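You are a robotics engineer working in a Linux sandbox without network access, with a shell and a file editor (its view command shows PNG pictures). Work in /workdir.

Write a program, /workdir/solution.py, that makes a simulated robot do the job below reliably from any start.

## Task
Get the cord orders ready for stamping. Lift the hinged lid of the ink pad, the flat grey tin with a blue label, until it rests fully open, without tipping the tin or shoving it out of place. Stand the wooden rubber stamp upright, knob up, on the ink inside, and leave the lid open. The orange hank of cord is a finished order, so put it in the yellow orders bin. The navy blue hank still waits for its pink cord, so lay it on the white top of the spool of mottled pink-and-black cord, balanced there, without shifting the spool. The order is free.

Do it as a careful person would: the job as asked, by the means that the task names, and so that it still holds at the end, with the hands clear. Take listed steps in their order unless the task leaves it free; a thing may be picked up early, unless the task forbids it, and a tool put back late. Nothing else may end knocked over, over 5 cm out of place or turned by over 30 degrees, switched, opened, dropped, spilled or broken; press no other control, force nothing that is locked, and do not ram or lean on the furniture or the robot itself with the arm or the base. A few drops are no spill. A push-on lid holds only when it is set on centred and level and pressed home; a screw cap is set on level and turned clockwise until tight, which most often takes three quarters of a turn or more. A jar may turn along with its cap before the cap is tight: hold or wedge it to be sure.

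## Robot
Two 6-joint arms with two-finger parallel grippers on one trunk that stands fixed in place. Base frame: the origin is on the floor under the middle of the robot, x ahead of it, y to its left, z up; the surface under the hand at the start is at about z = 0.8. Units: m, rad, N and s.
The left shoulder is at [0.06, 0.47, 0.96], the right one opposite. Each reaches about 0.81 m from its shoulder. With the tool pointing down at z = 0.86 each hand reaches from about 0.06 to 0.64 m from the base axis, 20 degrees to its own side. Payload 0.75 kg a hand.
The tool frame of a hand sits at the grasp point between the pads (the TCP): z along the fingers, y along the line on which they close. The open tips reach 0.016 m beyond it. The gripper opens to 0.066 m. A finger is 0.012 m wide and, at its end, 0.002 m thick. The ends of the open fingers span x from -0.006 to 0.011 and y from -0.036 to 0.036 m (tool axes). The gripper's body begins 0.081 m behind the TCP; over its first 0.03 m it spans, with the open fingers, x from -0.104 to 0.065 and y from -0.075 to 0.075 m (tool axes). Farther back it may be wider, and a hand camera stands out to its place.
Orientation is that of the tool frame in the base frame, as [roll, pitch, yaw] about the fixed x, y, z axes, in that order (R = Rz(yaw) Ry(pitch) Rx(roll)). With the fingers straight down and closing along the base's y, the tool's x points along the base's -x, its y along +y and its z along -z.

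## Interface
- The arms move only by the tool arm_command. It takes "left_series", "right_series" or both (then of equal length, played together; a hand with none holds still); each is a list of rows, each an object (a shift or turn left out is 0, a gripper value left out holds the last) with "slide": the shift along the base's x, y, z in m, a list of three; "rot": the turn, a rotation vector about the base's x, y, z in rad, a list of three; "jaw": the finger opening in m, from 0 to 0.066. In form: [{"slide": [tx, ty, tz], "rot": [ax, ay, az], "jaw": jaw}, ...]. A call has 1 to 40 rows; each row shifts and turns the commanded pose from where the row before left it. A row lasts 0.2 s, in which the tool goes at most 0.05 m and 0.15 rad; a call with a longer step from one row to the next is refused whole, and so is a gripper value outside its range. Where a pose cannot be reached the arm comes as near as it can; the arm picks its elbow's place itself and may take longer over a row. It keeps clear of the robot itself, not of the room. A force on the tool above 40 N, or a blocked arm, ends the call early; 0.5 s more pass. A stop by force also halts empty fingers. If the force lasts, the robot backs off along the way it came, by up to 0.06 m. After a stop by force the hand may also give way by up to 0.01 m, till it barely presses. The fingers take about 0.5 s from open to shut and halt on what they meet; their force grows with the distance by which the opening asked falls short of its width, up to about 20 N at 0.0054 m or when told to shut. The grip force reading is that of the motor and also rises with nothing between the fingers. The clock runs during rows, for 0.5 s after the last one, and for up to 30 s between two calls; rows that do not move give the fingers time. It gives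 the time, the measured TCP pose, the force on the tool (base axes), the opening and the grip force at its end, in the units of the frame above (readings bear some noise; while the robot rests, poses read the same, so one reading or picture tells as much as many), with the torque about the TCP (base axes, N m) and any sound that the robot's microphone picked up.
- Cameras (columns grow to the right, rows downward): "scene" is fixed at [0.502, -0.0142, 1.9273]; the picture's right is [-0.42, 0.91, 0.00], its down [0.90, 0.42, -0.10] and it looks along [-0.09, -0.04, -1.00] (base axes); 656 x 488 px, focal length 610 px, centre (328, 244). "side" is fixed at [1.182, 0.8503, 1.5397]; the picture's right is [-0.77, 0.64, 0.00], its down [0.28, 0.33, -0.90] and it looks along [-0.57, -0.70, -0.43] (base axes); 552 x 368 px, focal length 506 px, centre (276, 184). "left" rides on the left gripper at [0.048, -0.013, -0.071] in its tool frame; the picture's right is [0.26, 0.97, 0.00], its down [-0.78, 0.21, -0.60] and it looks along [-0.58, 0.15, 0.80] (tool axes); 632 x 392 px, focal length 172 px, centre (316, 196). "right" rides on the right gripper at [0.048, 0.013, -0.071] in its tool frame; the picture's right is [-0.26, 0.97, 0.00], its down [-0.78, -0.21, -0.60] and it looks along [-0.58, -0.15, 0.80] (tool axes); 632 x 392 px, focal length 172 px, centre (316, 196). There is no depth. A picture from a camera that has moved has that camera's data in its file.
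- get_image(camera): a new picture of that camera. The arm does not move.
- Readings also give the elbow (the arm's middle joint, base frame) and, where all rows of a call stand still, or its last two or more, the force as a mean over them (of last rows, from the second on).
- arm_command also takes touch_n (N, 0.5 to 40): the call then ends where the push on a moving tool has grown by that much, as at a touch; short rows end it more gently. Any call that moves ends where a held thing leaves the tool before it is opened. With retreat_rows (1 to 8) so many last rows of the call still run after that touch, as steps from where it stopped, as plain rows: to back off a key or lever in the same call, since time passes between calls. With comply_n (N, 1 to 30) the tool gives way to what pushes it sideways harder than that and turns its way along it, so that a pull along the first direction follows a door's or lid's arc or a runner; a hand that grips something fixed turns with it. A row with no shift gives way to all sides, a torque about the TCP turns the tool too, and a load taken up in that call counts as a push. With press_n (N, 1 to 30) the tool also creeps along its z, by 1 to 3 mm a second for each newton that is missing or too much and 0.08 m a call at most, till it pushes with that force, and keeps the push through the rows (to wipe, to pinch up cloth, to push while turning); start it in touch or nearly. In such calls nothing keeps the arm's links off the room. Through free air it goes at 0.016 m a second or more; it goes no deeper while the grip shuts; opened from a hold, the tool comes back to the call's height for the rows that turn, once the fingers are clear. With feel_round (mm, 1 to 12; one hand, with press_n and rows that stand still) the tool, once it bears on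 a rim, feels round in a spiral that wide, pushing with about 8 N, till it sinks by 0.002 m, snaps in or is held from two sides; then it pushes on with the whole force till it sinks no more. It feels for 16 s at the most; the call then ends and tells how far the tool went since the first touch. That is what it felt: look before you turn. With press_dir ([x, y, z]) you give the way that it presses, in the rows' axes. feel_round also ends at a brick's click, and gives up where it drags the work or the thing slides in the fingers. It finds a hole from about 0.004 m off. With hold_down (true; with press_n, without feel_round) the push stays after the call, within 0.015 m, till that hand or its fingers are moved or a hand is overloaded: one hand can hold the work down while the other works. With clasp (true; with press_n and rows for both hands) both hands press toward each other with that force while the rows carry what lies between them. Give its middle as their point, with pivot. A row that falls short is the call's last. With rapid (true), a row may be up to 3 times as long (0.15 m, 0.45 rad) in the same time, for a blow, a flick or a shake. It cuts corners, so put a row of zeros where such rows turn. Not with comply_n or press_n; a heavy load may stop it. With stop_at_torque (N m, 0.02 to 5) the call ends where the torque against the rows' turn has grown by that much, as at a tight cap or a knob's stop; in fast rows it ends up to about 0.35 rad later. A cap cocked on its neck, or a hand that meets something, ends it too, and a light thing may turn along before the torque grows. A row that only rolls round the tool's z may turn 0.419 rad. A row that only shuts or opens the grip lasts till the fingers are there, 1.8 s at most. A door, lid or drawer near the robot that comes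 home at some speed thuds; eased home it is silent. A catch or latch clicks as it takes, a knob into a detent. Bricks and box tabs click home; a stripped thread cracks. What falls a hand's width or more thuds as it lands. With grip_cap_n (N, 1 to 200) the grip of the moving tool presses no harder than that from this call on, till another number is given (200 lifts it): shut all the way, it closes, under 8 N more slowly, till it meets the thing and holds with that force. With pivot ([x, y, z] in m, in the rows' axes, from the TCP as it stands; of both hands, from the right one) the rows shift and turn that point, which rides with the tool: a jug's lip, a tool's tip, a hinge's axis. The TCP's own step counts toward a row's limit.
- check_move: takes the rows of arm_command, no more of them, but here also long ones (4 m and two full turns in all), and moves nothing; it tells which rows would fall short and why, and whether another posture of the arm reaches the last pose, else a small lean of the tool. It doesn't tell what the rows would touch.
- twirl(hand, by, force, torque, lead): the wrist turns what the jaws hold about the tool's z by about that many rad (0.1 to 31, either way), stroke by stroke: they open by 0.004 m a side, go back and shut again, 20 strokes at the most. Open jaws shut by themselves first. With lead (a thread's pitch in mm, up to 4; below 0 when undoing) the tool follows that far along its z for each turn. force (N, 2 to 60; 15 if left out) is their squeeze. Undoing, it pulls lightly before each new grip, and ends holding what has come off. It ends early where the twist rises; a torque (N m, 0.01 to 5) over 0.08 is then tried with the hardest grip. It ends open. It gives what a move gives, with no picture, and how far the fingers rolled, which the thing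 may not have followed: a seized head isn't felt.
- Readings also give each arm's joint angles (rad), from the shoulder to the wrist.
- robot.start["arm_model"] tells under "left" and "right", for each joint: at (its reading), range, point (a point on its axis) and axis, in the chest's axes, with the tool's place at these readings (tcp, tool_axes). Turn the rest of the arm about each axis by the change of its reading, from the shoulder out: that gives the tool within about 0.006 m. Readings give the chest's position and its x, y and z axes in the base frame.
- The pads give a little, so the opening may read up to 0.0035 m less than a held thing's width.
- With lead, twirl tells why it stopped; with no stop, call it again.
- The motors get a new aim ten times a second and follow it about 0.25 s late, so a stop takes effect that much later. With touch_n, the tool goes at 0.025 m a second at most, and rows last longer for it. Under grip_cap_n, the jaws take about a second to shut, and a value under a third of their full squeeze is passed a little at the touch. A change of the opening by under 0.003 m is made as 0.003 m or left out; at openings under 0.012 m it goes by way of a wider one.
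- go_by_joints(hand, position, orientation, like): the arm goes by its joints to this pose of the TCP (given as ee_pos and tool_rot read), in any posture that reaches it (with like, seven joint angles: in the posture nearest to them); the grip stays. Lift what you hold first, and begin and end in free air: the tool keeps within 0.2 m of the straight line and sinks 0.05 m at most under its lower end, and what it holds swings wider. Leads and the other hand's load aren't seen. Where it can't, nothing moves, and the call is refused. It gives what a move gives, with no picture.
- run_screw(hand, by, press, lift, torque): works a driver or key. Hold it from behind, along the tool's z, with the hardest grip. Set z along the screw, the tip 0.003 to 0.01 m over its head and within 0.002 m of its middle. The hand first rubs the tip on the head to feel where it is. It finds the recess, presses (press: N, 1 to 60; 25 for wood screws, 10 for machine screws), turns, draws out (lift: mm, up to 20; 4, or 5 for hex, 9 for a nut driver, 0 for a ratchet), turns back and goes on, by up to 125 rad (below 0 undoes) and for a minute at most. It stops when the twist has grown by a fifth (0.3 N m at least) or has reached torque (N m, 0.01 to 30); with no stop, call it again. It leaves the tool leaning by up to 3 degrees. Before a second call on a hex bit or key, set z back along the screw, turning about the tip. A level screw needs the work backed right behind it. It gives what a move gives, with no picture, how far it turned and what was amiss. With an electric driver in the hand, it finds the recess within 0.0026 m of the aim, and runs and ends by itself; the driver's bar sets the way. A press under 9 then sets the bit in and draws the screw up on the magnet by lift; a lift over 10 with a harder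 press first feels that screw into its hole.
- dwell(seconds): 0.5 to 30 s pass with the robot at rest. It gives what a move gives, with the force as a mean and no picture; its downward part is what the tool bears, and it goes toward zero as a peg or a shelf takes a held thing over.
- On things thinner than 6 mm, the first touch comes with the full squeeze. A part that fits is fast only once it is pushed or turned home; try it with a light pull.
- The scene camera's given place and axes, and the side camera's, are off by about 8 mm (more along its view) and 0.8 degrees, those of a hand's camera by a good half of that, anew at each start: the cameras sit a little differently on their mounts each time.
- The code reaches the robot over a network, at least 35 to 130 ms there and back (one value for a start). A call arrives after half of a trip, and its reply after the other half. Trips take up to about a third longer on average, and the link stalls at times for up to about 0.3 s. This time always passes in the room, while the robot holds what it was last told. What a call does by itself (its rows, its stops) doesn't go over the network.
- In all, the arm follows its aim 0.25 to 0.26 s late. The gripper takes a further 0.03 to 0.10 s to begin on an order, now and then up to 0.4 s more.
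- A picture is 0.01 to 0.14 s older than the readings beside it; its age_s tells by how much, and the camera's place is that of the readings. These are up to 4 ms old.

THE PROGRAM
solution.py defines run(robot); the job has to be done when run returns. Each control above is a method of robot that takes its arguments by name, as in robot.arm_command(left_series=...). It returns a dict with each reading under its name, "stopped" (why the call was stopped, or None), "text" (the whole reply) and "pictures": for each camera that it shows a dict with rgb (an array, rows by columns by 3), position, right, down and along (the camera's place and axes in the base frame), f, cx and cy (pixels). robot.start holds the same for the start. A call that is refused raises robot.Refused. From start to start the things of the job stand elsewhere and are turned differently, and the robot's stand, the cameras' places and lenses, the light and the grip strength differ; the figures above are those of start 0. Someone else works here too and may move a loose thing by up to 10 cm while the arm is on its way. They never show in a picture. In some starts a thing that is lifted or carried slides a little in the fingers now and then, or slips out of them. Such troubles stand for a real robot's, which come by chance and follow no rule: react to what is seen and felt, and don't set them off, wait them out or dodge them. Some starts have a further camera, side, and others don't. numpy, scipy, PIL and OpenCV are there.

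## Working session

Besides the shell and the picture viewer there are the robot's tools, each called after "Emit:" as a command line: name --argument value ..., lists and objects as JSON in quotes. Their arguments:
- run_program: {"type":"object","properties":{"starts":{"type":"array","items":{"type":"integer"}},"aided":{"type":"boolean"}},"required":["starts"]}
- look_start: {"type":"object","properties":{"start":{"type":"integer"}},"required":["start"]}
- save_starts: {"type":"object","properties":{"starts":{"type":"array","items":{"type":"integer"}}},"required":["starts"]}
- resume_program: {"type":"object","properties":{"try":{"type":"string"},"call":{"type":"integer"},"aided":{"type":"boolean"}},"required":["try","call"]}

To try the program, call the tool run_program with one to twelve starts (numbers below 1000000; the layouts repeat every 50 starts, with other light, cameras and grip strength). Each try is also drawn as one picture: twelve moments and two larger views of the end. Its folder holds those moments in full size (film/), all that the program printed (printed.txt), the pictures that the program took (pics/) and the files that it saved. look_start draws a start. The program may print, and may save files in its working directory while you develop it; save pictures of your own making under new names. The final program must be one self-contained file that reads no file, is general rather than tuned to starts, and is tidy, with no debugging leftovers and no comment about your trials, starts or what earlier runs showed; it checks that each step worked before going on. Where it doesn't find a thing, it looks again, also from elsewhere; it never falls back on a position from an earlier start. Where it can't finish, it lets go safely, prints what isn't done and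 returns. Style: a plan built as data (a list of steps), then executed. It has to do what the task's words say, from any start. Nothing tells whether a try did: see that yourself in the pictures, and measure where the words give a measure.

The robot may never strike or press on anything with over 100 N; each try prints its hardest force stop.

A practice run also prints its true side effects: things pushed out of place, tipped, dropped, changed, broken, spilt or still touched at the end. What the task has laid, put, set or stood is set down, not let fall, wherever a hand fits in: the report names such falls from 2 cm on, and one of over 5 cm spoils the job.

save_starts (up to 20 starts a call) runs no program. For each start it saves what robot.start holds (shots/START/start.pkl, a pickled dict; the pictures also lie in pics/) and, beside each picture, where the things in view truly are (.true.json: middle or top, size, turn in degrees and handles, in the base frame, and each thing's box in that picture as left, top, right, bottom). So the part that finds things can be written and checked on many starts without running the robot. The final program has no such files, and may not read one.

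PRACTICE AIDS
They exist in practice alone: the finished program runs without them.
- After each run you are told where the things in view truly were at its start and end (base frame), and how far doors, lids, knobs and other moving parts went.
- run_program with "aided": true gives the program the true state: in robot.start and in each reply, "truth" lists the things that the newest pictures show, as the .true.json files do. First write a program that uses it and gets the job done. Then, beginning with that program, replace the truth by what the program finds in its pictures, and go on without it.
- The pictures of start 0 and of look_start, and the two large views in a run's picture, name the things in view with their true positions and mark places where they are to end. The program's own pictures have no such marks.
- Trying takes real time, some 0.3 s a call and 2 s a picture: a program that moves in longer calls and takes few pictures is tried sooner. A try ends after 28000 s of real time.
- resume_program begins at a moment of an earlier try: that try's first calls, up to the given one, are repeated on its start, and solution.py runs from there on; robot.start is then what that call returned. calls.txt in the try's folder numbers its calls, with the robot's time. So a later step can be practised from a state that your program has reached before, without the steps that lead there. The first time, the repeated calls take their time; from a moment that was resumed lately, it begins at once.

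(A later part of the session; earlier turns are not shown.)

```bash
cd /workdir; cat src/f_vision.py src/g_survey.py
```

```text
# ---------------------------------------------------------------- pictures, and fitting outlines to them

def sample(image, uv):
    return ndi.map_coordinates(image, [uv[..., 1], uv[..., 0]], order=1, mode='nearest')


def orthonormal(rot):
    u, _, v = np.linalg.svd(rot)
    return u @ v


class View:
    """A picture with its camera. `free` marks the pixels that the robot's own fingers and load leave in sight."""

    def __init__(self, picture):
        self.rgb = picture['rgb'].astype(np.float32)
        self.pos = np.array(picture['position'], float)
        self.rot = orthonormal(np.array([picture['right'], picture['down'], picture['along']], float).T)
        self.focal, self.centre = picture['f'], np.array([picture['cx'], picture['cy']]) - 0.5
        self.free = np.pad(np.ones(np.array(self.rgb.shape[:2]) - 6, np.float32), 3)
        self.tones = {}

    def pixels(self, local):
        return self.centre + self.focal * local[..., :2] / np.maximum(local[..., 2:], 0.004)

    def project(self, points):
        return self.pixels((points - self.pos) @ self.rot)

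    def hit(self, uv, height):
        """Where the rays through these pixels meet a level plane."""
        ray = np.concatenate([(uv - self.centre) / self.focal, np.ones(np.shape(uv)[:-1] + (1,))], -1) @ self.rot.T
        return self.pos + ray * (height - self.pos[2]) / ray[..., 2:]

    def tone(self, name):
        """A grey picture in which things of the named colour are darker than their surroundings."""
        if not self.tones:
            red, green, blue = np.moveaxis(ndi.gaussian_filter(self.rgb, (0.7, 0.7, 0)), 2, 0)
            scale = 255 / (red + green + blue + 60)
            self.tones = dict(dark=green, black=np.maximum.reduce([red, green, blue]), white=-blue,
                              blue=(red - blue) * scale, wood=(blue - red) * scale * 2,
                              orange=(green - red) * scale, yellow=(blue - green) * scale)
        return self.tones[name]


@dataclass
class Outline:
    """Convex parts whose joint silhouette shows in a tone, and parts that may hide some of it."""
    tone: str
    parts: list
    hidden_by: list = field(default_factory=list)
    shown: bool = True


def trace(outline, project, spacing):
    """Samples along the silhouette, as mixes of the parts' corners, and their outward normals in the picture."""
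    hulls = []
    for part in outline.parts + outline.hidden_by:
        uv = project(part)
        order = cv2.convexHull(uv.astype(np.float32), returnPoints=False).ravel()
        side = np.roll(uv[order], -1, 0) - uv[order]
        length = np.linalg.norm(side, axis=1) + 1e-9
        hulls.append((order, uv[order], side, length, side[:, ::-1] * [1, -1] / length[:, None]))
    first = np.cumsum([0] + [len(part) for part in outline.parts])
    mixes, normals = [], []
    for k, (order, corners, side, length, normal) in enumerate(hulls[:len(outline.parts)]):
        ends = np.cumsum(length)
        along = np.arange(spacing / 2, ends[-1], max(spacing, ends[-1] / 300))
        i = np.searchsorted(ends, along)
        share = 1 - (ends[i] - along) / length[i]
        uv = corners[i] + share[:, None] * side[i]
        seen = np.ones(len(uv), bool)
        for _, others, _, _, facing in hulls[:k] + hulls[k + 1:]:
            seen &= (uv @ facing.T - (others * facing).sum(1)).max(1) > 0.3
        mix = np.zeros((len(uv), first[-1]))
        mix[np.arange(len(uv)), first[k] + order[i]] = 1 - share
        mix[np.arange(len(uv)), first[k] + np.roll(order, -1)[i]] += share
        mixes.append(mix[seen])
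        normals.append(normal[i][seen])
    return np.vstack(mixes), np.vstack(normals)


def find_edges(image, uv, normals, reach):
    """How far along each normal the picture brightens most, and by how much."""
    steps = np.arange(-reach - 1, reach + 1.01, 0.5)
    profile = sample(image, uv[:, None] + steps[:, None] * normals[:, None])
    rise = profile[:, 2:] - profile[:, :-2]
    k, rows = np.clip(rise.argmax(1), 1, len(steps) - 4), np.arange(len(uv))
    before, peak, after = rise[rows, k - 1], rise[rows, k], rise[rows, k + 1]
    return steps[k + 1] + np.clip(0.25 * (before - after) / np.minimum(before - 2 * peak + after, -1e-6), -0.5, 0.5), peak


class Fit:
    """Fits outlines to a view. The state is the camera's shift and turn about a pivot, and a lid's angle.

    `model(angle, eye)` gives the outlines in the frame of `thing`, as seen from `eye`.
    """

    def __init__(self, view, model, thing, pivot, spacing=4):
        self.view, self.model, self.thing, self.pivot, self.spacing = view, model, thing, pivot, spacing

    def camera(self, state):
        swing = turn(state[3:6])
        pos = self.pivot + state[:3] + swing @ (self.view.pos - self.pivot)
        return self.thing.local(pos), self.thing.rot.T @ swing @ self.view.rot

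    def samples(self, state):
        """For each outline: its tone, its samples as a function of the state, and their normals."""
        eye, axes = self.camera(state)
        found = []
        for outline, opened in zip(self.model(state[6], eye), self.model(state[6] + 0.001, eye)):
            if outline.shown:
                mix, normals = trace(outline, lambda points: self.view.pixels((points - eye) @ axes), self.spacing)
                points = mix @ np.vstack(outline.parts)
                found.append((self.view.tone(outline.tone), points, (mix @ np.vstack(opened.parts) - points) / 0.001, normals))
        return found

    def search(self, state, radius, step, width, plenty=30):
        """The level shift within `radius` that gives the outlines the most contrast: (contrast, state)."""
        eye, axes = self.camera(state)
        x, y = grid(*[np.arange(-radius, radius + step / 2, step)] * 2)
        shifts = np.stack([x, y, 0 * x], 1)
        total = seen = 0
        for image, points, _, normals in self.samples(state):
            uv = self.view.pixels((points - eye - (shifts @ self.thing.rot)[:, None]) @ axes)
            outer, inner = uv + width * normals, uv - width * normals
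            free = sample(self.view.free, outer) * sample(self.view.free, inner)
            total = total + (np.tanh((sample(image, outer) - sample(image, inner)) / plenty) * free).sum(1)
            seen = seen + (free + 0.06).sum(1)
        score = total / seen - 0.08 * (x ** 2 + y ** 2) / (radius + step) ** 2
        return score.max(), state + np.r_[shifts[score.argmax()], np.zeros(4)]

    def refine(self, state, mean, spread, reaches):
        """Robust fit to the nearest edges: the state, the share of the outline that matches, and its length in sight."""
        for reach in reaches:
            images, points, rates, normals = zip(*self.samples(state))
            eye, axes = self.camera(state)
            uv = [self.view.pixels((p - eye) @ axes) for p in points]
            offset, strength = np.hstack([find_edges(*args, reach) for args in zip(images, uv, normals)])
            points, rates, normals, uv = map(np.vstack, (points, rates, normals, uv))
            seen = np.minimum(*(sample(self.view.free, uv + s * reach * normals) for s in (-0.7, 0.7))) > 0.99
            trust, angle = np.clip(strength / 6 - 0.25, 0, 1) * seen, state[6]

            def miss(trial):
                eye, axes = self.camera(trial)
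                return ((self.view.pixels((points + (trial[6] - angle) * rates - eye) @ axes) - uv) * normals).sum(1) - offset

            for _ in range(3):
                error = miss(state)
                slope = np.stack([(miss(state + d * 1e-3) - error) * 1e3 for d in np.diag(spread)], 1)
                weight = 2 * trust / (1 + (3 * error / reach) ** 2) / max(reach / 2, 1) ** 2
                hessian = slope.T @ (slope * weight[:, None]) + np.eye(7)
                state = state - spread * np.linalg.solve(hessian, slope.T @ (weight * error) + (state - mean) / spread)
        matched = (np.abs(miss(state)) < reach / 2) & (trust > 0.3)
        return state, matched.sum() / max(seen.sum(), 1), seen.sum() * self.spacing

    def settle(self, state, mean, spread, radius):
        """The best of the fits begun from several heights, tilts and places along the thing's length."""
        nudges = np.diag([0, 0, 0.007, 0.07, 0.07, 0, 0])[2:5]
        starts = [self.search(state + nudge, radius, 0.003, 5)[1] for nudge in (0, *nudges, *-nudges)]
        starts += [starts[0] + np.r_[self.thing.rot[:, 0] * way * radius, np.zeros(4)] for way in (-1.2, 1.2)]
        return max((self.refine(start, mean, spread, (16, 12, 8, 5, 3, 2, 2)) for start in starts),
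                   key=lambda fit: self.search(fit[0], 0, 1, 1.5)[0] - 0.005 * (((fit[0] - mean) / spread) ** 2).sum())


def box(x0, x1, y0, y1, z0, z1):
    return np.vstack([rectangle(x0, x1, y0, y1, z)[:4] for z in (z0, z1)])


def rings(profile, count=24):
    """Points of a turned shape about the z axis, from (height, radius) pairs."""
    angle = np.arange(count) * 2 * np.pi / count
    return np.vstack([np.stack([r * np.cos(angle), r * np.sin(angle), np.full(count, z)], 1) for z, r in profile])


def tin_model(angle, eye):
    base = box(-0.0545, 0.0545, -0.036, 0.0345, 0, 0.0125)
    barrel = box(-0.039, 0.039, 0.034, 0.038, 0.015, 0.019)
    lid, tab, label = (on_lid(part, angle) for part in (
        box(-0.0545, 0.0545, -0.037, 0.0348, 0.0143, 0.0208), box(-0.015, 0.015, -0.0474, -0.037, 0.0185, 0.0203),
        rectangle(-0.0358, 0.0358, -0.0169, 0.0143, 0.0212)[:4]))
    ink = rectangle(-0.0501, 0.0501, -0.0319, 0.0306, 0.0131)[:4]
    facing = unit(on_lid(eye, -angle) - LID_TOP * UP)[2]
    return [Outline('dark', [base, barrel, lid, tab]), Outline('blue', [label], shown=facing > 0.15),
            Outline('blue', [ink], [lid], shown=angle > 0.3)]


def hank_model(tone):
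    end = np.array([(0.0195, 0.0088), (0.046, 0.0138), (0.06, 0.0124), (HANK_HALF, 0.007)])
    parts = [rings(profile, 12)[:, [2, 0, 1]] + HANK_RADIUS * UP
             for profile in ([(-0.0195, 0.0125), (0.0195, 0.0125)], end, end * [-1, 1])]
    return lambda angle, eye: [Outline(tone, parts)]


def stamp_model(angle, eye):
    knob = rings([(0.048, 0.009), (0.056, 0.0154), (0.064, 0.0157), (0.072, 0.013), (0.0775, 0.004)], 16)
    return [Outline('wood', [box(-0.0313, 0.0313, -0.0152, 0.0152, 0, 0.015), rings([(0.015, 0.0088), (0.048, 0.0088)], 12), knob])]


def bin_model(angle, eye):
    """Two high sides, and between them a tub whose front (+x) is low."""
    side = np.vstack([rectangle(-x, x, y - 0.006, y, z)[:4] for x, y, z in ((0.1163, 0.0742, BIN_RIM), (0.11, 0.0711, 0))])
    tub = np.array([[-0.1163, 0.072, BIN_RIM], [-0.11, 0.069, 0], [0.11, 0.069, 0], [0.1186, 0.072, 0.0605]])
    return [Outline('yellow', [side, side * [1, -1, 1], np.vstack([tub, tub * [1, -1, 1]])])]


def spool_model(angle, eye):
    return [Outline('white', [rings([(SPOOL_TOP, 0.0455)], 32)]), Outline('dark', [rings([(SPOOL_TOP, 0.0173)], 16)])]


MODELS = dict(tin=tin_model, stamp=stamp_model, orange=hank_model('orange'), navy=hank_model('blue'), bin=bin_model,
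              pink=spool_model)


def finger_model(angle, eye):
    """The ends of the open fingers in the tool's frame; the rest of them only hides."""
    ends = [np.array([[0.0078, 0, 0.016], [-0.0016, 0, 0.016], [0.0078, 0.0026, 0.016], [-0.0141, 0.0033, -0.02],
                      [0.0134, 0.013, -0.01]]) + [0, JAW / 2, 0]]
    return [Outline('black', ends + [ends[0] * [1, -1, 1]], finger_bodies(JAW, root=True))]


def finger_bodies(jaw, root=False):
    end = [[0.0134, 0.013, -0.009], [-0.0141, 0.0033, -0.019]] if root else [[0.009, 0, 0.017], [-0.003, 0, 0.017], [0.009, 0.004, 0.017]]
    body = np.array(end + [[-0.024, 0.005, -0.045], [0.02, 0.005, -0.045], [0.019, 0.036, -0.038], [0.02, 0.044, -0.05],
                           [0.02, 0.044, -0.062], [-0.024, 0.044, -0.062], [-0.026, 0.003, -0.09], [0.018, 0.003, -0.07]])
    body += [0, jaw / 2, 0]
    return [body, body * [1, -1, 1]]


def hand_camera_mount(picture, hand):
    """How well the open fingertips are matched, and from that where the hand's camera really sits in the tool's frame."""
    side = 1 if hand == 'left' else -1
    view = View(picture)
    view.pos = np.array([0.048, -0.013 * side, -0.071])
    view.rot = orthonormal(np.array([[0.256 * side, 0.9667, 0], [-0.7757, 0.2055 * side, -0.5968],
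                                     [-0.5769, 0.1527 * side, 0.8024]]).T)
    fit = Fit(view, finger_model, Thing('hand', np.zeros(3)), view.pos, spacing=2.5)
    _, state = max((fit.search(np.r_[0, 0, z, 0, 0, 0, 0], 0.0105, 0.0015, 2.5, 120) for z in np.arange(-0.012, 0.0121, 0.002)),
                   key=lambda found: found[0])
    state, match, _ = fit.refine(state, 0, np.array([0.004] * 3 + [0.003] * 3 + [1]), (4, 3, 2, 1.5))
    return match + fit.search(state, 0, 1, 1.5, 120)[0], fit.camera(state)


# ---------------------------------------------------------------- finding the things

AREA = np.array([[0.2, -0.46], [0.71, 0.54]])
LEAST_MATCH = dict(tin=0.55, bin=0.4, stamp=0.5, orange=0.55, navy=0.57)


def colours(view):
    """Log ratios of red to green and of green to blue, and the log brightness, all against the table's own."""
    x, y = grid(np.arange(0.3, 0.62, 0.01), np.arange(-0.3, 0.4, 0.01))
    uv = view.project(np.stack([x, y, np.full(len(x), TABLE)], 1))
    table = np.stack([sample(view.rgb[..., c], uv) for c in range(3)], 1)[sample(view.free, uv) > 0.99]
    pale = table[table.min(1) > 0.6 * table.max(1)]
    white = np.median(pale, 0) if len(pale) else np.full(3, 160)
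    logs = np.log(ndi.gaussian_filter(view.rgb, (0.7, 0.7, 0)) / white + 0.05)
    return logs[..., 0] - logs[..., 1], logs[..., 1] - logs[..., 2], logs.max(2)


def likenesses(view):
    """For each colour of the job, how like it each pixel is, from 0 to 1."""
    red, yellow, bright = colours(view)
    pale = ndi.binary_opening((np.abs(red) < 0.15) & (np.abs(yellow) < 0.3) & (bright > -0.45), iterations=4)
    table = np.zeros(pale.shape, np.uint8)
    if pale.any():
        cv2.fillConvexPoly(table, cv2.convexHull(cv2.findNonZero(pale.astype(np.uint8))), 1)
    vivid = ndi.maximum_filter(ramp(yellow, 0.65, 0.95), 7)
    return dict(table=table, orange=ramp(yellow, 0.6, 1.0) * ramp(red, 0.1, 0.55),
                navy=ramp(yellow, -0.2, -0.45) * ramp(red, -0.33, -0.2),
                ink=ramp(yellow, -0.3, -0.6) * ramp(red, 0.0, -0.25),
                bin=ramp(yellow, 0.45, 0.85),
                wood=ramp(red + yellow, 0.05, 0.3) * ramp(bright, -1.0, -0.3) * (1 - vivid) * table,
                black=ramp(bright, -0.3, -1.2))


def candidates(view, likeness, half, height, count, gap=2):
    """The level poses (score, place, yaw) at which a box of this size stands out most from all its sides."""
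    cell, size = 0.0025, 460
    inner, strip = 2 * np.round(np.divide(half, cell)).astype(int) + 1, 5
    found = []
    for yaw in np.arange(0, 180, 7.5 if half[0] > half[1] else 180) * DEG:
        axes = about(2, yaw)[:, :2] * cell
        corner = np.r_[AREA.mean(0), height] - axes @ [size / 2, size / 2]
        to_camera = view.rot.T @ np.column_stack([axes, corner - view.pos])
        to_pixels = np.vstack([view.focal * to_camera[:2] + np.outer(view.centre, to_camera[2]), to_camera[2]])
        plan, free = (cv2.warpPerspective(image.astype(np.float32), to_pixels, (size, size), flags=cv2.WARP_INVERSE_MAP + 1)
                      for image in (likeness * view.free, view.free))
        sides = [np.roll(cv2.blur(plan, shape), sign * ((inner[axis] + strip) // 2 + gap), 1 - axis)
                 for axis, shape in enumerate([(strip, int(inner[1])), (int(inner[0]), strip)]) for sign in (-1, 1)]
        score = cv2.blur(plan, tuple(inner.tolist())) - 0.5 * (np.mean(sides, 0) + np.max(sides, 0))
        rows, columns = np.nonzero((score > 0.1) & (score == cv2.dilate(score, np.ones((15, 15)))))
        for value, place in zip(score[rows, columns], corner + np.column_stack([columns, rows]) @ axes.T):
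            if (AREA[0] < place[:2]).all() and (place[:2] < AREA[1]).all():
                found.append((value, place, yaw))
    best = []
    for entry in sorted(found, key=lambda entry: -entry[0]):
        if all(np.linalg.norm(entry[1] - other[1]) > 0.04 for other in best):
            best.append(entry)
    return best[:count]


def best_fit(view, model, guesses, radius, keep=3):
    """Of guessed poses, the one whose outline matches the picture best once fitted, and that match."""
    tried = []
    for thing in guesses:
        fit = Fit(view, model, thing, thing.pos, spacing=2.5)
        tried.append((*fit.search(np.r_[np.zeros(6), thing.lid], radius, 0.002, 1.8), fit))
    fitted = [(0, None)]
    for _, state, fit in sorted(tried, key=lambda found: -found[0])[:keep]:
        spread = np.array([0.01, 0.01, 0.001, 0.001, 0.001, 0.15, 0.2 if state[6] else 0.0001])
        state, _, _ = fit.refine(state, state, spread, (4, 3, 2, 2))
        pos = fit.pivot - turn(-state[3:6]) @ state[:3] * [1, 1, 0]
        fitted.append((fit.search(state, 0, 1, 1.3)[0],
                       replace(fit.thing, pos=pos, yaw=fit.thing.yaw - state[5], lid=state[6] if state[6] > 12 * DEG else 0.0)))
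    return max(fitted, key=lambda found: found[0])


def on_table(place):
    return np.r_[place[:2], TABLE]


def find_tin(view, like, heading=None):
    """From above, a lid that is ajar looks much like a shut one turned round; a `heading` known before settles that."""
    spots = [spot for colour, half, count in (('ink', (0.035, 0.014), 2), ('ink', (0.05, 0.03), 1), ('black', (0.053, 0.035), 1))
             for spot in candidates(view, like[colour], half, TABLE + 0.02, count)]
    guesses = [Thing('tin', on_table(place), yaw + flip, lid * DEG) for _, place, yaw in spots for flip in (0, np.pi)
               for lid in (128, 112, 95, 80, 65, 50, 35, 20, 0) if heading is None or np.cos(yaw + flip - heading) > 0]
    over_table = copy.copy(view)
    over_table.free = view.free * like['table']
    return best_fit(over_table, tin_model, guesses, 0.034, 5)


def find_bin(view, like):
    guesses = [Thing('bin', on_table(place), yaw + off * DEG) for _, place, yaw in
               candidates(view, like['bin'], BIN_HALF, TABLE + BIN_RIM, 1) for off in (-6, 0, 6, 174, 180, 186)]
    return best_fit(view, bin_model, guesses, 0.026)


def find_hank(view, like, name, foot=TABLE):
    """A hank is narrower when it lies on its side, so the colour along it counts as much as its outline."""
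    spine = polyline([[-0.055, 0, 0.02], [0.055, 0, 0.02]], 0.004)
    fits = [best_fit(view, MODELS[name], [Thing('hank', np.r_[place[:2], foot], yaw)], 0.008)
            for _, place, yaw in candidates(view, like[name], (0.062, 0.01), foot + HANK_RADIUS, 3)]
    return max((((match + sample(like[name], view.project(hank.place(spine))).mean()) / 2, hank) for match, hank in fits if hank),
               key=lambda found: found[0], default=(0, None))


def find_stamp(view, like, foot=TABLE):
    guesses = [Thing('stamp', np.r_[place[:2], foot], yaw * DEG) for _, place, _ in
               candidates(view, like['wood'], (0.027, 0.014), foot + 0.03, 5) for yaw in range(0, 180, 15)]
    return best_fit(view, stamp_model, guesses, 0.016, 6)


def find_spools(view, like):
    """Spools are told by the round black hole in their white top."""
    holes = candidates(view, like['black'], (0.01, 0.01), TABLE + SPOOL_TOP, 8, gap=4)
    fits = [best_fit(view, lambda *at: spool_model(*at)[1:], [Thing('spool', on_table(place))], 0.006) for _, place, _ in holes]
    return [spool for match, spool in fits if match > 0.8]


def seen_on(view, thing, support, height, half):
    """Whether the camera sees the thing's middle in front of this much of the support's top."""
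    middle = view.project(thing.pos + 0.015 * UP)
    return (np.abs(support.local(view.hit(middle, TABLE + height + 0.015))[:2]) < half).all()


def find_things(view, like, spools, tin_heading):
    """The things of the job that the view shows, by name. A hank may lie on a spool, the stamp may stand on the tin."""
    found = dict(tin=find_tin(view, like, tin_heading), bin=find_bin(view, like), stamp=find_stamp(view, like))
    tin, stamp = found['tin'][1], found['stamp'][1]
    if tin and stamp and seen_on(view, stamp, tin, INK_TOP, (0.055, 0.038)):
        found['stamp'] = find_stamp(view, like, TABLE + INK_TOP)
    if tin:
        ink = cv2.convexHull(view.project(tin.place(box(-0.05, 0.05, -0.032, 0.032, 0.013, 0.02))).round().astype(np.int32))
        like = {**like, 'navy': cv2.fillConvexPoly(like['navy'].copy(), ink, 0)}
    for name in ('orange', 'navy'):
        found[name] = _, hank = find_hank(view, like, name)
        if hank and any(seen_on(view, hank, spool, SPOOL_TOP, SPOOL_RADIUS) for spool in spools):
            found[name] = find_hank(view, like, name, TABLE + SPOOL_TOP)
    return {name: thing for name, (match, thing) in found.items() if match > LEAST_MATCH[name]}


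def pinkness(view, spool):
    """How much the side of the spool that faces the camera looks like mottled pink-and-black cord, from 0 to 1."""
    toward = view.pos - spool.pos
    angle, height = grid(np.arctan2(toward[1], toward[0]) + np.linspace(-0.7, 0.7, 25), np.linspace(0.02, 0.07, 25))
    uv = view.project(spool.place(np.stack([0.037 * np.cos(angle), 0.037 * np.sin(angle), height], 1)))
    red, yellow, bright = (sample(channel, uv[sample(view.free, uv) > 0.99]) for channel in colours(view))
    pink = (red > 0.18) & (red < 0.9) & (np.abs(yellow) < 0.6 * red)
    return pink.sum() / len(uv) * ramp(bright.std(), 0.1, 0.18) if pink.any() else 0.0
```

```bash
cd /workdir; cat src/h_arm.py
```

```text
# ---------------------------------------------------------------- moving an arm

class Link:
    """The robot's interface, and its latest readings."""

    def __init__(self, robot):
        self.robot, self.reading = robot, robot.start

    def command(self, hand, rows, **options):
        try:
            self.reading = self.robot.arm_command(**{hand + '_series': rows}, **options)
        except self.robot.Refused as refusal:
            raise Setback(f'a move was refused: {refusal}') from refusal
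        return self.reading['stopped']

    def picture(self, camera):
        return self.robot.get_image(camera=camera)['pictures'][camera]


class Arm(Linkage):
    """One arm. Its joints stick, so each is commanded ahead of its aim by its friction (`lead`)."""

    def __init__(self, link, hand):
        super().__init__(link.reading, hand)
        self.link, self.lead = link, np.zeros(6)
        self.mounts = [hand_camera_mount(link.reading['pictures'][hand], hand)]

    @property
    def mount(self):
        return max(self.mounts, key=lambda mount: mount[0])[1]

    @property
    def width(self):
        return self.link.reading[self.hand + '_grip_width']

    @property
    def q(self):
        reading = self.link.reading
        rot = Rotation.from_euler('xyz', reading[self.hand + '_tool_rot']).as_matrix()
        return self.inverse(np.array(reading[self.hand + '_ee_pos']), rot)

    @property
    def pose(self):
        return self.tool(self.q)

    def view(self, load=None):
        """A picture by the hand's camera, placed by the readings alone, with the fingers and the load masked."""
        view = View(self.link.picture(self.hand))
        view.pos, view.rot = self.mount
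        for body in finger_bodies(self.width) + ([] if load is None else [load]):
            corners = np.clip(view.project(body), -3000, 3000).round().astype(np.int32)
            cv2.fillConvexPoly(view.free, cv2.convexHull(corners), 0)
        view.free = cv2.erode(view.free, np.ones((5, 5)))
        pos, rot = self.forward(self.q)
        view.pos, view.rot = pos + rot @ view.pos, rot @ view.rot
        return view

    def camera(self):
        pos, rot = self.pose
        return pos + rot @ self.mount[0], rot @ self.mount[1]

    def friction(self, q):
        out = np.linalg.norm((self.links(q)[1] - self.shoulder)[:2])
        return np.array([0.003, 0.010 + 0.026 * out, 0.008, 0.002, 0.005, 0.003])

    def play(self, path, **options):
        """Goes through the postures. Says whether an asked-for touch ended the move; any other stop is a setback."""
        start = mark = self.q
        lead, poses = self.lead, [self.forward(start + self.lead)]
        for q in path:
            moving = np.abs(q - mark) > 0.0015
            lead, mark = np.where(moving, np.sign(q - mark) * self.friction(q), lead), np.where(moving, q, mark)
            poses.append(self.forward(q + lead))
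        rows = []
        for (pos0, rot0), (pos1, rot1) in zip(poses, poses[1:]):
            slide, swing = pos1 - pos0, rotvec(rot1 @ rot0.T)
            count = int(max(np.linalg.norm(slide) / 0.049, np.linalg.norm(swing) / 0.148)) + 1
            rows += [dict(slide=(slide / count).tolist(), rot=(swing / count).tolist())] * count
        for first in range(0, len(rows), 40):
            stopped = self.link.command(self.hand, rows[first:first + 40], **options)
            if stopped:
                self.lead = np.zeros(6)
                if 'touch_n' in options and 'as was asked' in stopped:
                    return True
                raise Setback(f'the {self.hand} arm stopped: {stopped}')
        now, limit = self.q, self.friction(self.q)
        self.lead = np.where((now - start) * np.sign(lead) > 0.004, lead, np.clip(lead + path[-1] - now, -limit, limit))
        return False

    def aim(self, pos, rot):
        q = self.joints(pos, self.within_reach(pos, rot, 0.592))
        return np.clip(q, self.limits[:, 0] + 0.03, self.limits[:, 1] - 0.03)

    def line(self, pos, rot, step=0.015, **options):
        pos0, rot0 = self.pose
        swing = rotvec(rot @ rot0.T)
        count = int(max(np.linalg.norm(pos - pos0) / step, np.linalg.norm(swing) / 0.08)) + 1
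        share = np.arange(1, count + 1)[:, None] / count
        return self.play(self.aim(pos0 + share * (pos - pos0), turn(share * swing) @ rot0), **options)

    def reach(self, pos, rot, step=0.015, tolerance=0.002):
        """Goes straight to a pose and makes up what the joints fall short by."""
        for _ in range(4):
            self.line(pos, rot, step)
            step = min(step, 0.006)
            if np.linalg.norm(self.pose[0] - pos) < tolerance:
                return
        if np.linalg.norm(self.pose[0] - pos) > 0.008:
            raise Setback(f'the {self.hand} arm stays {np.round(self.pose[0] - pos, 3)} off its aim')

    def travel(self, pos, rot, solids, load=None):
        """Goes to a pose by the joints, over the lowest of a few ways that keeps clear of the solids."""
        ends = [self.pose, (pos, self.within_reach(pos, rot))]
        solids = solids + [Solid(np.array([0.5, 0, TABLE]), np.eye(3), (2, 2, 0))]
        options = []
        for level in (0, 0.9, 0.94, 0.98, 1.02, 1.06, 1.12):
            lifted = [(np.r_[p[:2], max(p[2], level)], r) for p, r in ends]
            stops = [self.q] + [self.aim(p, self.within_reach(p, r)) for p, r in lifted] + [self.aim(*ends[1])]
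            pace = np.array([0.06, 0.06, 0.08, 0.1, 0.1, 0.13])
            path = polyline(np.array(stops) / pace, 1.0) * pace
            room = self.room(path, solids, self.width, load)
            options.append((min(room.min() - min(room[0], room[-1], 0.022), -0.002), -level, path))
        self.play(max(options, key=lambda option: option[:2])[2][1:])

    def touch_down(self, pos, rot, beyond, early=0.02):
        """Goes down to a pose, or by `beyond` farther, and says whether it met something that bears the hand.

        The joints' friction can feel like a touch, so one that comes too soon is tried with two plain short steps.
        """
        for _ in range(8):
            if not self.line(pos - beyond * UP, rot, 0.004, touch_n=3.5):
                return False
            here = self.pose[0]
            if here[2] - pos[2] < 0.004:
                return True
            for _ in range(2):
                self.line(self.pose[0] + 0.004 * unit(pos - here), rot, 0.004)
            if here[2] - self.pose[0][2] < 0.0025:
                break
        if self.pose[0][2] - pos[2] > early:
            raise Setback(f'the {self.hand} hand met something on its way down')
        return True

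    def back_off(self):
        pos, rot = self.pose
        if pos[2] < 0.98:
            self.line(pos + 0.045 * unit(UP - rot[:, 2]), rot, 0.008)

    def grip(self, jaw, **options):
        self.link.command(self.hand, [dict(jaw=jaw)], **options)
```

```bash
cd /workdir; cat src/i_job.py; cat dev/x_log.py dev/build.sh dev/n.sh dev/sum.py
```

```text
# ---------------------------------------------------------------- the job

LOOKOUTS = [np.array([x, y, TABLE]) for x, y in ((0.6, 0.05), (0.58, -0.2), (0.55, 0.28), (0.42, -0.1), (0.42, 0.2))]
CLOSE = 0.016  # how far off a thing may be at a second look


@dataclass
class Held:
    """A thing in a hand: how it is carried, and the tool's pose and correction with which it was taken."""
    name: str
    plan: Carry
    home: Poses
    correction: tuple


class Job:
    """What the robot knows of the table, and what it can do there."""

    def __init__(self, robot):
        self.link = Link(robot)
        self.arms = [Arm(self.link, hand) for hand in HANDS]
        self.spools = {}    # remembered, since a hank may hide one; placed as by the scene camera
        self.seen = {}      # all things, as the scene camera places them
        self.things = {}    # all things, as the arms' readings place them
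        self.fixes = {}     # by name: a thing's place by the scene camera, and the offset that a hand's camera found
        self.headings = {}  # by name: a thing's heading, once a hand's camera has confirmed it
        self.glimpsed = {}  # things hidden from the scene camera that a hand's camera found
        self.held = None
        self.swings = 0     # how often the lid has been taken through its whole arc

    # ------------------------------------------------------------ looking

    def park(self):
        for arm in self.arms:
            spot = np.array([0.25, arm.shoulder[1], 1.1])
            if np.linalg.norm(arm.pose[0] - spot) > 0.04:
                arm.travel(spot, DOWN, solids_of(self.things))
            if len(arm.mounts) < 2:
                arm.grip(JAW)
                arm.mounts.append(hand_camera_mount(self.link.picture(arm.hand), arm.hand))

    def remember_spool(self, spool, refresh):
        for name, known in self.spools.items():
            if np.linalg.norm(known.pos - spool.pos) < 0.06:
                self.spools[name] = spool if refresh else known
                return
        self.spools[next(f'spool {n}' for n in itertools.count() if f'spool {n}' not in self.spools)] = spool

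    def survey(self):
        """Finds the things with the scene camera, and corrects them by the fixes on things that haven't moved."""
        view = View(self.link.picture('scene'))
        like = likenesses(view)
        for spool in find_spools(view, like):
            self.remember_spool(spool, refresh=True)
        self.seen = {**find_things(view, like, self.spools.values(), self.headings.get('tin')), **self.spools}
        self.fixes = {name: (pos, offset) for name, (pos, offset) in self.fixes.items()
                      if name in self.seen and np.linalg.norm(self.seen[name].pos - pos) < 0.006}
        offset = np.median([offset for _, offset in self.fixes.values()] or [np.zeros(3)], 0)
        self.glimpsed = {name: thing for name, thing in self.glimpsed.items() if name not in self.seen}
        self.things = {**copy.deepcopy(self.glimpsed),
                       **{name: replace(thing, pos=thing.pos + offset) for name, thing in self.seen.items()}}
        for arm in self.arms:
            arm.correct()

    def peer(self, spot):
        """Brings the nearer hand's camera to look down at a slant on a spot of the table."""
        arm = min(self.arms, key=lambda arm: np.linalg.norm(spot - arm.shoulder))
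        ahead = unit((spot - arm.shoulder) * [1, 1, 0])
        rot = about(2, np.arctan2(ahead[1], ahead[0])) @ about(1, -32 * DEG) @ DOWN
        arm.travel(spot - 0.09 * ahead + 0.24 * UP, rot, solids_of(self.things))
        return arm

    def search(self, names):
        """Looks with the hands' cameras for things that the scene camera doesn't show, first where they were meant to go."""
        missing = set(names) - set(self.things)
        for spot in [on_table(self.things[name].pos) for name in names if name not in missing][-1:] + LOOKOUTS:
            view = self.peer(spot).view()
            found = find_things(view, likenesses(view), self.spools.values(), self.headings.get('tin'))
            self.glimpsed.update({name: found[name] for name in missing & set(found)})
            missing -= set(found)
            if not missing:
                return
            self.park()
        raise Setback('not found: ' + ', '.join(missing))

    def locate(self, arm, name, view, radius):
        """Fits a thing to a hand's view. Corrects the arm's height and lean, and all places, by it; gives the shift."""
        thing = self.things[name]
        fit = Fit(view, MODELS.get(name, spool_model), thing, arm.forward(arm.q)[0])
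        state = np.r_[0, 0, arm.rise, arm.twist, thing.lid]
        spread = np.array([0.6 * radius, 0.6 * radius, 0.007, 0.045, 0.045, 0.06, 0.08 if thing.lid else 0.005])
        state, match, length = fit.settle(state, np.r_[np.zeros(6), thing.lid], spread, radius)
        if match < 0.45 or length < 60 or np.abs(state[3:6]).max() > 14 * DEG or abs(state[2]) > 0.025:
            raise Setback(f'the {name} is not where it was seen')
        arm.correct(state[2], state[3:6], under_way=True)
        for other in self.things.values():
            other.pos = other.pos - [state[0], state[1], 0]
        return np.hypot(*state[:2])

    def look(self, arm, name, radius=0.03):
        """Corrects by the empty hand's camera. A large shift may mean that the thing was moved: that takes a new survey."""
        self.glimpsed.pop(name, None)
        moved = self.locate(arm, name, arm.view(), radius) > 0.022 and name in self.seen and name not in self.fixes
        self.headings[name] = self.things[name].yaw
        if name in self.seen:
            self.fixes[name] = self.seen[name].pos, (self.things[name].pos - self.seen[name].pos) * [1, 1, 0]
        if moved:
            raise Setback(f'the {name} may have been moved')

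    def pick_out_spool(self):
        """Looks at the spools within reach from the side, and names the one with pink-and-black cord."""
        scores, offsets, lookouts = {}, {}, list(LOOKOUTS[:3])
        while max(scores.values(), default=0) < 0.5:
            names = sorted((name for name in self.spools if name not in scores), key=lambda name: self.spools[name].pos[0])
            if not names and not lookouts:
                break
            arm = self.peer(self.things[names[0]].pos if names else lookouts.pop(0))
            view, offset = arm.view(), np.zeros(3)
            if names:
                scores[names[0]] = 0
                try:
                    self.locate(arm, names[0], view, 0.045)
                except Setback:
                    self.spools.pop(names[0])
                else:
                    view.pos, view.rot = arm.camera()
                    offset = offsets[names[0]] = self.things[names[0]].pos - self.spools[names[0]].pos
                    scores[names[0]] = pinkness(view, self.things[names[0]])
            for spool in find_spools(view, likenesses(view)):
                self.remember_spool(replace(spool, pos=spool.pos - offset), refresh=False)
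            self.things = {**{name: replace(spool, pos=spool.pos + offset) for name, spool in self.spools.items()}, **self.things}
            self.park()
        name = max(scores, key=scores.get, default=None)
        if not name or scores[name] < 0.15:
            raise Setback('no spool of pink-and-black cord was found')
        self.spools['pink'] = self.spools.pop(name)
        self.fixes['pink'] = self.spools['pink'].pos, offsets[name]

    # ------------------------------------------------------------ taking and putting

    def carry(self, name, goal):
        plan = best_carry(self.arms, self.things, name, goal)
        if not plan.arm or plan.grasp.cost > 8:
            relay = plan_relay(self.arms, self.things, name, goal, self.things)
            plan = relay if relay.cost + 3 < plan.cost else plan
        self.move(name, plan)

    def move(self, name, plan):
        if not plan.arm:
            raise Setback(f'no way to carry the {name} was found')
        self.put(name, self.take(name, plan))

    def grasp_pose(self, name, plan):
        return self.things[name].place(plan.grasp.pos), self.things[name].rot @ plan.grasp.rot

    def take(self, name, plan):
        arm = plan.arm
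        for _ in range(3):
            pos, rot = self.grasp_pose(name, plan)
            arm.travel(over(pos, rot, PICK_HOVER), rot, solids_of(self.things))
            self.look(arm, name)
            plan = plan_carry(arm, self.things, name, plan.goal, like=rot)
            if not plan.arm:
                raise Setback(f'the {name} is out of reach after all')
            if np.linalg.norm(rotvec(self.grasp_pose(name, plan)[1] @ rot.T)) < 0.3:
                break
        pos, rot = self.grasp_pose(name, plan)
        arm.reach(pos + 0.035 * UP, rot)
        self.look(arm, name, CLOSE)
        arm.grip(PICK_JAW)
        pos, rot = self.grasp_pose(name, plan)
        arm.reach(pos + 0.028 * UP, rot, 0.006)
        if self.things[name].kind == 'hank':
            arm.line(pos + 0.012 * UP, rot, 0.006)
            if arm.touch_down(pos - TIP_GAP * UP, rot, beyond=0.012, early=0.012):
                arm.rise += pos[2] - TIP_GAP - arm.pose[0][2]
        arm.reach(pos, rot, 0.006, 0.0015)
        arm.grip(0)
        if not 0.014 < arm.width < 0.036:
            raise Setback(f'the fingers did not close on the {name}')
        self.held = Held(name, plan, Poses(pos, rot, 0), (arm.rise, arm.twist))
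        self.check_hold(name, plan)
        arm.line(pos + 0.04 * UP, rot, 0.01)
        return plan

    def put(self, name, plan):
        arm, goal, put = plan.arm, plan.goal, plan.put
        if goal.target:
            aside = goal.aside * arm.sign * unit(put.rot[:, 1] * [-1, -1, 0])
            arm.travel(over(put.pos, put.rot, goal.hover) + aside, put.rot, solids_of(self.things, name), plan.load)
            self.check_hold(name, plan)
            self.locate(arm, goal.target, arm.view(plan.load), goal.doubt)
            put, _ = plan_put(arm, self.things, name, plan.grasp, goal, like=put.rot)
            if not np.isfinite(put.cost):
                raise Setback(f'no way to put the {name} down was found')
        hover = over(put.pos, put.rot, goal.hover)
        arm.travel(hover, put.rot, solids_of(self.things, name), plan.load)
        self.check_hold(name, plan)
        arm.reach(put.pos + 0.5 * goal.hover * UP, arm.within_reach(put.pos + 0.5 * goal.hover * UP, put.rot), 0.012)
        arm.line(put.pos + 0.018 * UP, put.rot, 0.008)
        arm.touch_down(put.pos, put.rot, goal.press)
        arm.grip(max(goal.jaw, arm.width + 0.01))
        self.held = None
        rot = put.rot @ plan.grasp.rot.T
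        self.things[name] = Thing(self.things[name].kind, put.pos - rot @ plan.grasp.pos, np.arctan2(rot[1, 0], rot[0, 0]))
        arm.line(put.pos + 0.5 * goal.hover * UP, put.rot, 0.008)
        arm.line(hover + 0.02 * UP, put.rot)
        arm.grip(JAW)

    def check_hold(self, name, plan):
        if plan.arm.width < 0.01:
            raise Setback(f'the {name} has slipped from the fingers')

    def recover(self):
        """After a setback: sets down what is held where it came from, opens the hands and lifts them clear."""
        held = self.held
        if held and held.plan.arm.width > 0.01:
            held.plan.arm.back_off()
            held.plan.arm.correct(*held.correction)
            self.put(held.name, replace(held.plan, goal=Goal(None, None), put=held.home))
        self.held = None
        for arm in self.arms:
            if arm.width < JAW - 0.004:
                arm.grip(min(arm.width + 0.014, JAW), grip_cap_n=200)
            arm.back_off()
            arm.grip(JAW)

    # ------------------------------------------------------------ the lid

    def in_tin(self, pose):
        return self.things['tin'].place(pose[0]), self.things['tin'].rot @ pose[1]

    def move_stamp_aside(self):
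        later = {**self.things, 'tin': replace(self.things['tin'], lid=LID_OPEN)}
        self.move('stamp', plan_relay(self.arms, self.things, 'stamp', ON_INK, later))

    def open_lid(self):
        cost, arm, way = plan_lid(self.arms, self.things)
        if np.isfinite(cost):
            (self.swing_lid if isinstance(way, Hook) else self.raise_lid)(arm, way)
        elif 'stamp' in self.things and np.linalg.norm(self.things['stamp'].pos - self.things['tin'].pos) < 0.16:
            self.move_stamp_aside()
        else:
            raise Setback('no way to open the lid was found')

    def follow_arc(self, arm, way, start, end, stride):
        """Takes the lid along its arc in short moves, each of which makes up for the last one's error."""
        stops = np.linspace(start, end, int((end - start) / stride) + 2)
        for low, high in zip(stops, stops[1:]):
            arm.play(arm.aim(*self.in_tin(way.along(np.arange(high, low + 0.1 * DEG, -2.5 * DEG)[::-1]))))
            self.stage(arm, way, high)

    def stage(self, arm, way, angle):
        pass

    def swing_lid(self, arm, hook):
        arm.travel(*self.in_tin(hook.entry(hook.leans[0], hook.sways[0])[0]), solids_of(self.things))
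        self.look(arm, 'tin')
        hook = route_hook(arm, self.things, Hook(hook.start, hook.spin))
        if not np.isfinite(hook.cost):
            raise Setback('the lid is out of reach after all')
        hover, near, beside = hook.entry(hook.leans[0], hook.sways[0])
        arm.line(*self.in_tin(hover))
        arm.reach(*self.in_tin(near))
        self.look(arm, 'tin', CLOSE)
        arm.reach(*self.in_tin(near), 0.006)
        arm.reach(*self.in_tin(beside), 0.006, 0.0012)
        self.look(arm, 'tin', CLOSE)
        arm.reach(*self.in_tin(hook.along(hook.start)), 0.003, 0.0012)
        if not hook.start:
            self.follow_arc(arm, hook, 0, AJAR - 0.1 * DEG, 15 * DEG)
            self.things['tin'].lid = AJAR
            arm.line(*self.in_tin(hook.along(AJAR - 8 * DEG)), 0.004)
            hook = replace(hook, start=AJAR - 8 * DEG)
            arm.reach(*self.in_tin(hook.along(hook.start)), 0.004)
            self.look(arm, 'tin', CLOSE)
            self.stage(arm, hook, hook.start)
        self.follow_arc(arm, hook, hook.start, LID_OPEN + 3 * DEG, 24 * DEG)
        self.things['tin'].lid = LID_OPEN
        self.swings += 1
        for pose in hook.exit(hook.leans[-1], hook.sways[-1]):
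            arm.line(*self.in_tin(pose), 0.008)

    def raise_lid(self, arm, pinch):
        pos, rot = pinch.along(0.0)
        arm.travel(*self.in_tin((pos + 0.07 * UP, rot)), solids_of(self.things))
        self.look(arm, 'tin')
        arm.line(*self.in_tin((pos + 0.07 * UP, rot)))
        arm.reach(*self.in_tin((pos + [0, -0.002, 0.028], rot)))
        self.look(arm, 'tin', CLOSE)
        arm.grip(pinch.jaw)
        arm.reach(*self.in_tin((pos + [0, -0.004, 0.02], rot)), 0.006)
        arm.reach(*self.in_tin((pos + [0, -0.003, 0], rot)), 0.005, 0.0012)
        self.look(arm, 'tin', CLOSE)
        arm.reach(*self.in_tin((pos, rot)), 0.003, 0.001)
        arm.grip(0, grip_cap_n=4)
        if not 0.024 < arm.width < 0.034:
            raise Setback('the fingers did not close on the tab')
        self.follow_arc(arm, pinch, 0, pinch.lift, 7 * DEG)
        arm.grip(pinch.jaw, grip_cap_n=200)
        self.things['tin'].lid = pinch.lift
        pos, rot = self.in_tin(pinch.along(pinch.lift))
        arm.line(pos + 0.06 * UP, rot, 0.01)
        arm.grip(JAW)

    # ------------------------------------------------------------ checks

    def lies(self, name, target, half, low, high):
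        """Whether a thing's foot is seen within `half` of the target's middle, between two heights."""
        if name not in self.things or target not in self.things:
            return False
        place = self.things[target].local(self.things[name].pos)
        return (np.abs(place[:2]) < half).all() and low < place[2] < high

    def lid_is_open(self):
        """A glint on the lid's rim can take some degrees off the reading, so more is allowed once that has been tested."""
        tested = self.swings > 1 or self.stamp_on_ink()
        return 'tin' in self.things and self.things['tin'].lid > LID_OPEN - (14 if tested else 8) * DEG

    def stamp_on_ink(self):
        return self.lies('stamp', 'tin', (0.017, 0.014), 0.005, 0.02)

    def stamp_clears_lid(self):
        if self.lid_is_open() or 'stamp' not in self.things or 'tin' not in self.things:
            return True
        sweep = self.things['tin'].block(0, 0.022, 0.055, 0.07, 0.1)
        return sweep.distance(self.things['stamp'].place(shape_points('stamp'))).min() > 0.02


# ---------------------------------------------------------------- the plan

@dataclass(eq=False)
class Step:
    aim: str
    done: callable
    act: callable
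    needs: tuple = ()
    after: tuple = ()
    tries: int = 6


SPOOL_KNOWN = Step('the spool of pink-and-black cord is picked out', lambda job: 'pink' in job.spools, Job.pick_out_spool, tries=3)
LID_IS_OPEN = Step("the ink pad's lid rests fully open", Job.lid_is_open, Job.open_lid, needs=('tin',), tries=8)
PLAN = [
    SPOOL_KNOWN,
    Step('the orange hank lies in the yellow bin', lambda job: job.lies('orange', 'bin', BIN_HALF - 0.012, -0.01, 0.02),
         lambda job: job.carry('orange', IN_BIN), needs=('orange', 'bin')),
    Step('the navy hank lies on the pink spool', lambda job: job.lies('navy', 'pink', 0.016, 0.1, 0.14),
         lambda job: job.carry('navy', ON_SPOOL), needs=('navy', 'pink'), after=(SPOOL_KNOWN,)),
    Step('the stamp stands clear of the lid', Job.stamp_clears_lid, Job.move_stamp_aside, tries=4),
    LID_IS_OPEN,
    Step('the stamp stands on the ink', Job.stamp_on_ink,
         lambda job: job.carry('stamp', ON_INK), needs=('stamp', 'tin'), after=(LID_IS_OPEN,)),
]


def attempt(action, *arguments):
    """Runs an action and says whether it went through."""
    try:
        action(*arguments)
    except Setback as setback:
        print('Setback:', setback)
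        return False
    return True


def run(robot):
    job, tried = Job(robot), dict.fromkeys(PLAN, 0)
    while True:
        attempt(job.park) or attempt(job.park)
        job.survey()
        undone = [step for step in PLAN if not step.done(job)]
        ready = [step for step in undone if tried[step] < step.tries and not set(step.after) & set(undone)]
        if not ready:
            break
        step = ready[0]
        tried[step] += 1
        if not (attempt(step.act, job) if set(step.needs) <= set(job.things) else attempt(job.search, step.needs)):
            attempt(job.recover) or attempt(job.recover)
    for step in undone:
        print('Not done:', step.aim)
    if not undone:
        print('All done.')


import pickle,time,traceback
np.set_printoptions(precision=3,suppress=True,linewidth=170)
LOG=[]; SHOTS=[]; TRUE={}
def note(*a): LOG.append(' '.join(str(x) for x in a)); open('notes.txt','w').write('\n'.join(LOG)+'\n')
TN={'ink pad':'tin','rubber stamp':'stamp','orange hank of cord':'orange','navy blue hank of cord':'navy','order bin':'bin','pink camouflage cord spool':'pink'}
def take_truth(o):
    T=o.get('truth') or []
    for t in (T['things'] if isinstance(T,dict) else T): TRUE[t['name']]=t
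def picture(self,camera):
    o=self.robot.get_image(camera=camera); take_truth(o); return o['pictures'][camera]
Link.picture=picture
_cmd=Link.command
def command(self,hand,rows,**k):
    s=_cmd(self,hand,rows,**k); r=self.reading
    if s or rows[0].get('jaw',1)<.06 or r.get('sound'): note('   cmd',hand,round(rows[0].get('jaw',-1),3),k or '','->',(s or '')[:70],'pos',r[hand+'_ee_pos'],'w',r[hand+'_grip_width'],'F',r[hand+'_contact_force'],r.get('sound') or '')
    FORCES.append((r[hand+'_joint angles'][3],float(np.linalg.norm(r[hand+'_contact_force']))))
    return s
FORCES=[]
Link.command=command
def keep(tag,view,arm=None,**k):
    SHOTS.append(dict(tag=tag,rgb=view.rgb.astype(np.uint8),pos=view.pos,rot=view.rot,focal=view.focal,centre=view.centre,free=view.free>0,true=dict(TRUE),tool=arm and arm.forward(arm.q),hand=arm and arm.hand,mount=arm and arm.mount,width=arm and arm.width,**k))
_settle=Fit.settle
def settle(self,*a):
    global LAST
    LAST=_settle(self,*a); return LAST
Fit.settle=settle
_locate=Job.locate
def locate(self,arm,name,view,radius):
    held=self.held and self.held.plan
    keep(name,view,arm,load=held and held.load,grasp=held and (held.grasp.pos,held.grasp.rot),held=self.held and self.held.name,thing=dict(vars(self.things[name])),rise=arm.rise,twist=arm.twist,radius=radius)
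    try: return _locate(self,arm,name,view,radius)
    finally: x,q,n=LAST; note('  look#%d'%(len(SHOTS)-1),arm.hand[0],name,np.round(x[:3]*1e3).astype(int),np.round(x[3:]/DEG).astype(int),'q%.2f n%d w%.4f'%(q,n,arm.width))
Job.locate=locate
_hold=Job.check_hold
def check_hold(self,name,plan):
    v=plan.arm.view(); keep('held',v,plan.arm,held=name,grasp=(plan.grasp.pos,plan.grasp.rot),rise=plan.arm.rise,twist=plan.arm.twist)
    note('  held#%d w%.4f'%(len(SHOTS)-1,plan.arm.width)); _hold(self,name,plan)
Job.check_hold=check_hold
PLAYS=[]
_play=Arm.play
def play(self,path,**k):
    q0,lead0=self.q,self.lead; lead,mark=lead0,q0
    for q in path:
        moving=np.abs(q-mark)>0.0015; lead,mark=np.where(moving,np.sign(q-mark)*self.friction(q),lead),np.where(moving,q,mark)
    try: r=_play(self,path,**k)
    except Setback: r=True; raise
    finally: PLAYS.append(dict(hand=self.hand,q0=q0,lead0=lead0,path=np.array(path),lead=lead,q1=self.q,stopped=r,opts=k,width=self.width,F=self.link.reading[self.hand+'_contact_force'],line=len(LOG)))
    return r
Arm.play=play
_pink=pinkness
def pinkness(v,s): p=_pink(v,s); note('  pinkness %.2f'%p); SHOTS[-1].update(cam=(v.pos,v.rot),spool=s.pos); return p
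_ft=find_things
def find_things(view,*a): keep('scene',view); return _ft(view,*a)
_survey=Job.survey
def survey(self):
    _survey(self); o=''
    for n,k in TN.items():
        t=self.things.get(k); u=TRUE.get(n)
        if t is None: o+=' %s?'%k
        elif u: o+=' %s(%d,%d,%d)%+d%+d'%(k[:2],*np.round(np.array(u['centre'])*1e3),*np.round((t.pos[:2]-u['centre'][:2])*1e3))+('T%d'%u['tilt'] if u.get('tilt',0)>3 else '')
        else: o+=' %s(%d,%d,%d)'%(k[:2],*np.round(t.pos*1e3))
    note('survey#%d t%d'%(len(SHOTS)-1,self.link.reading['time_s'])+o,'lid %.0f/%s'%(self.things['tin'].lid/DEG if 'tin' in self.things else -1,TRUE.get("ink pad's lid",{}).get('now')),'S%d'%len(self.spools))
Job.survey=survey
def attempt(action,*a):
    try: action(*a)
    except Setback as s:
        note('SETBACK',s); print('Setback:',s); return False
    return True
for _s in PLAN:
    def _act(job,f=_s.act,aim=_s.aim): note('==',aim); f(job)
    _s.act=_act
_run=run
def run(robot):
    try: _run(robot)
    except BaseException: note('CRASH',traceback.format_exc()); raise
    finally: pickle.dump(SHOTS,open('shots.pkl','wb')); pickle.dump(PLAYS,open('plays.pkl','wb'))
def stage(self,arm,way,angle):
    if angle>LID_OPEN:
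        keep('swing',arm.view(),arm,thing=dict(vars(self.things['tin'])),rise=arm.rise,twist=arm.twist,angle=angle); note('   end of swing lid',TRUE.get("ink pad's lid",{}).get('now'),'tilt',TRUE.get('ink pad',{}).get('tilt'))
Job.stage=stage
#!/bin/sh
cd /workdir; cat src/[a-z]_*.py "$@" > solution.py; python3 -m py_compile solution.py
#!/bin/sh
# short notes
sed -e 's/The move stopped[^ ]*//; s/{.touch_n.: 3.5} -> .* pos/TOUCH pos/; s/  -> / /; s/   cmd/  /; s/left/L/; s/right/R/' -e 's/, /,/g' /workdir/runs/$1/notes.txt | cut -c1-${2:-170}
import sys,glob,re
for d in sorted(glob.glob('/workdir/runs/'+sys.argv[1])):
    L=open(d+'/notes.txt').read().split('\n'); S=[l for l in L if l.startswith('survey')]
    print(d.split('/')[-1],S[-1][7:].split()[1],*[l.strip()[12:] for l in L if 'end of swing' in l],'|',*[l[8:110]+';' for l in L if l.startswith(('SETBACK','CRASH'))])
```

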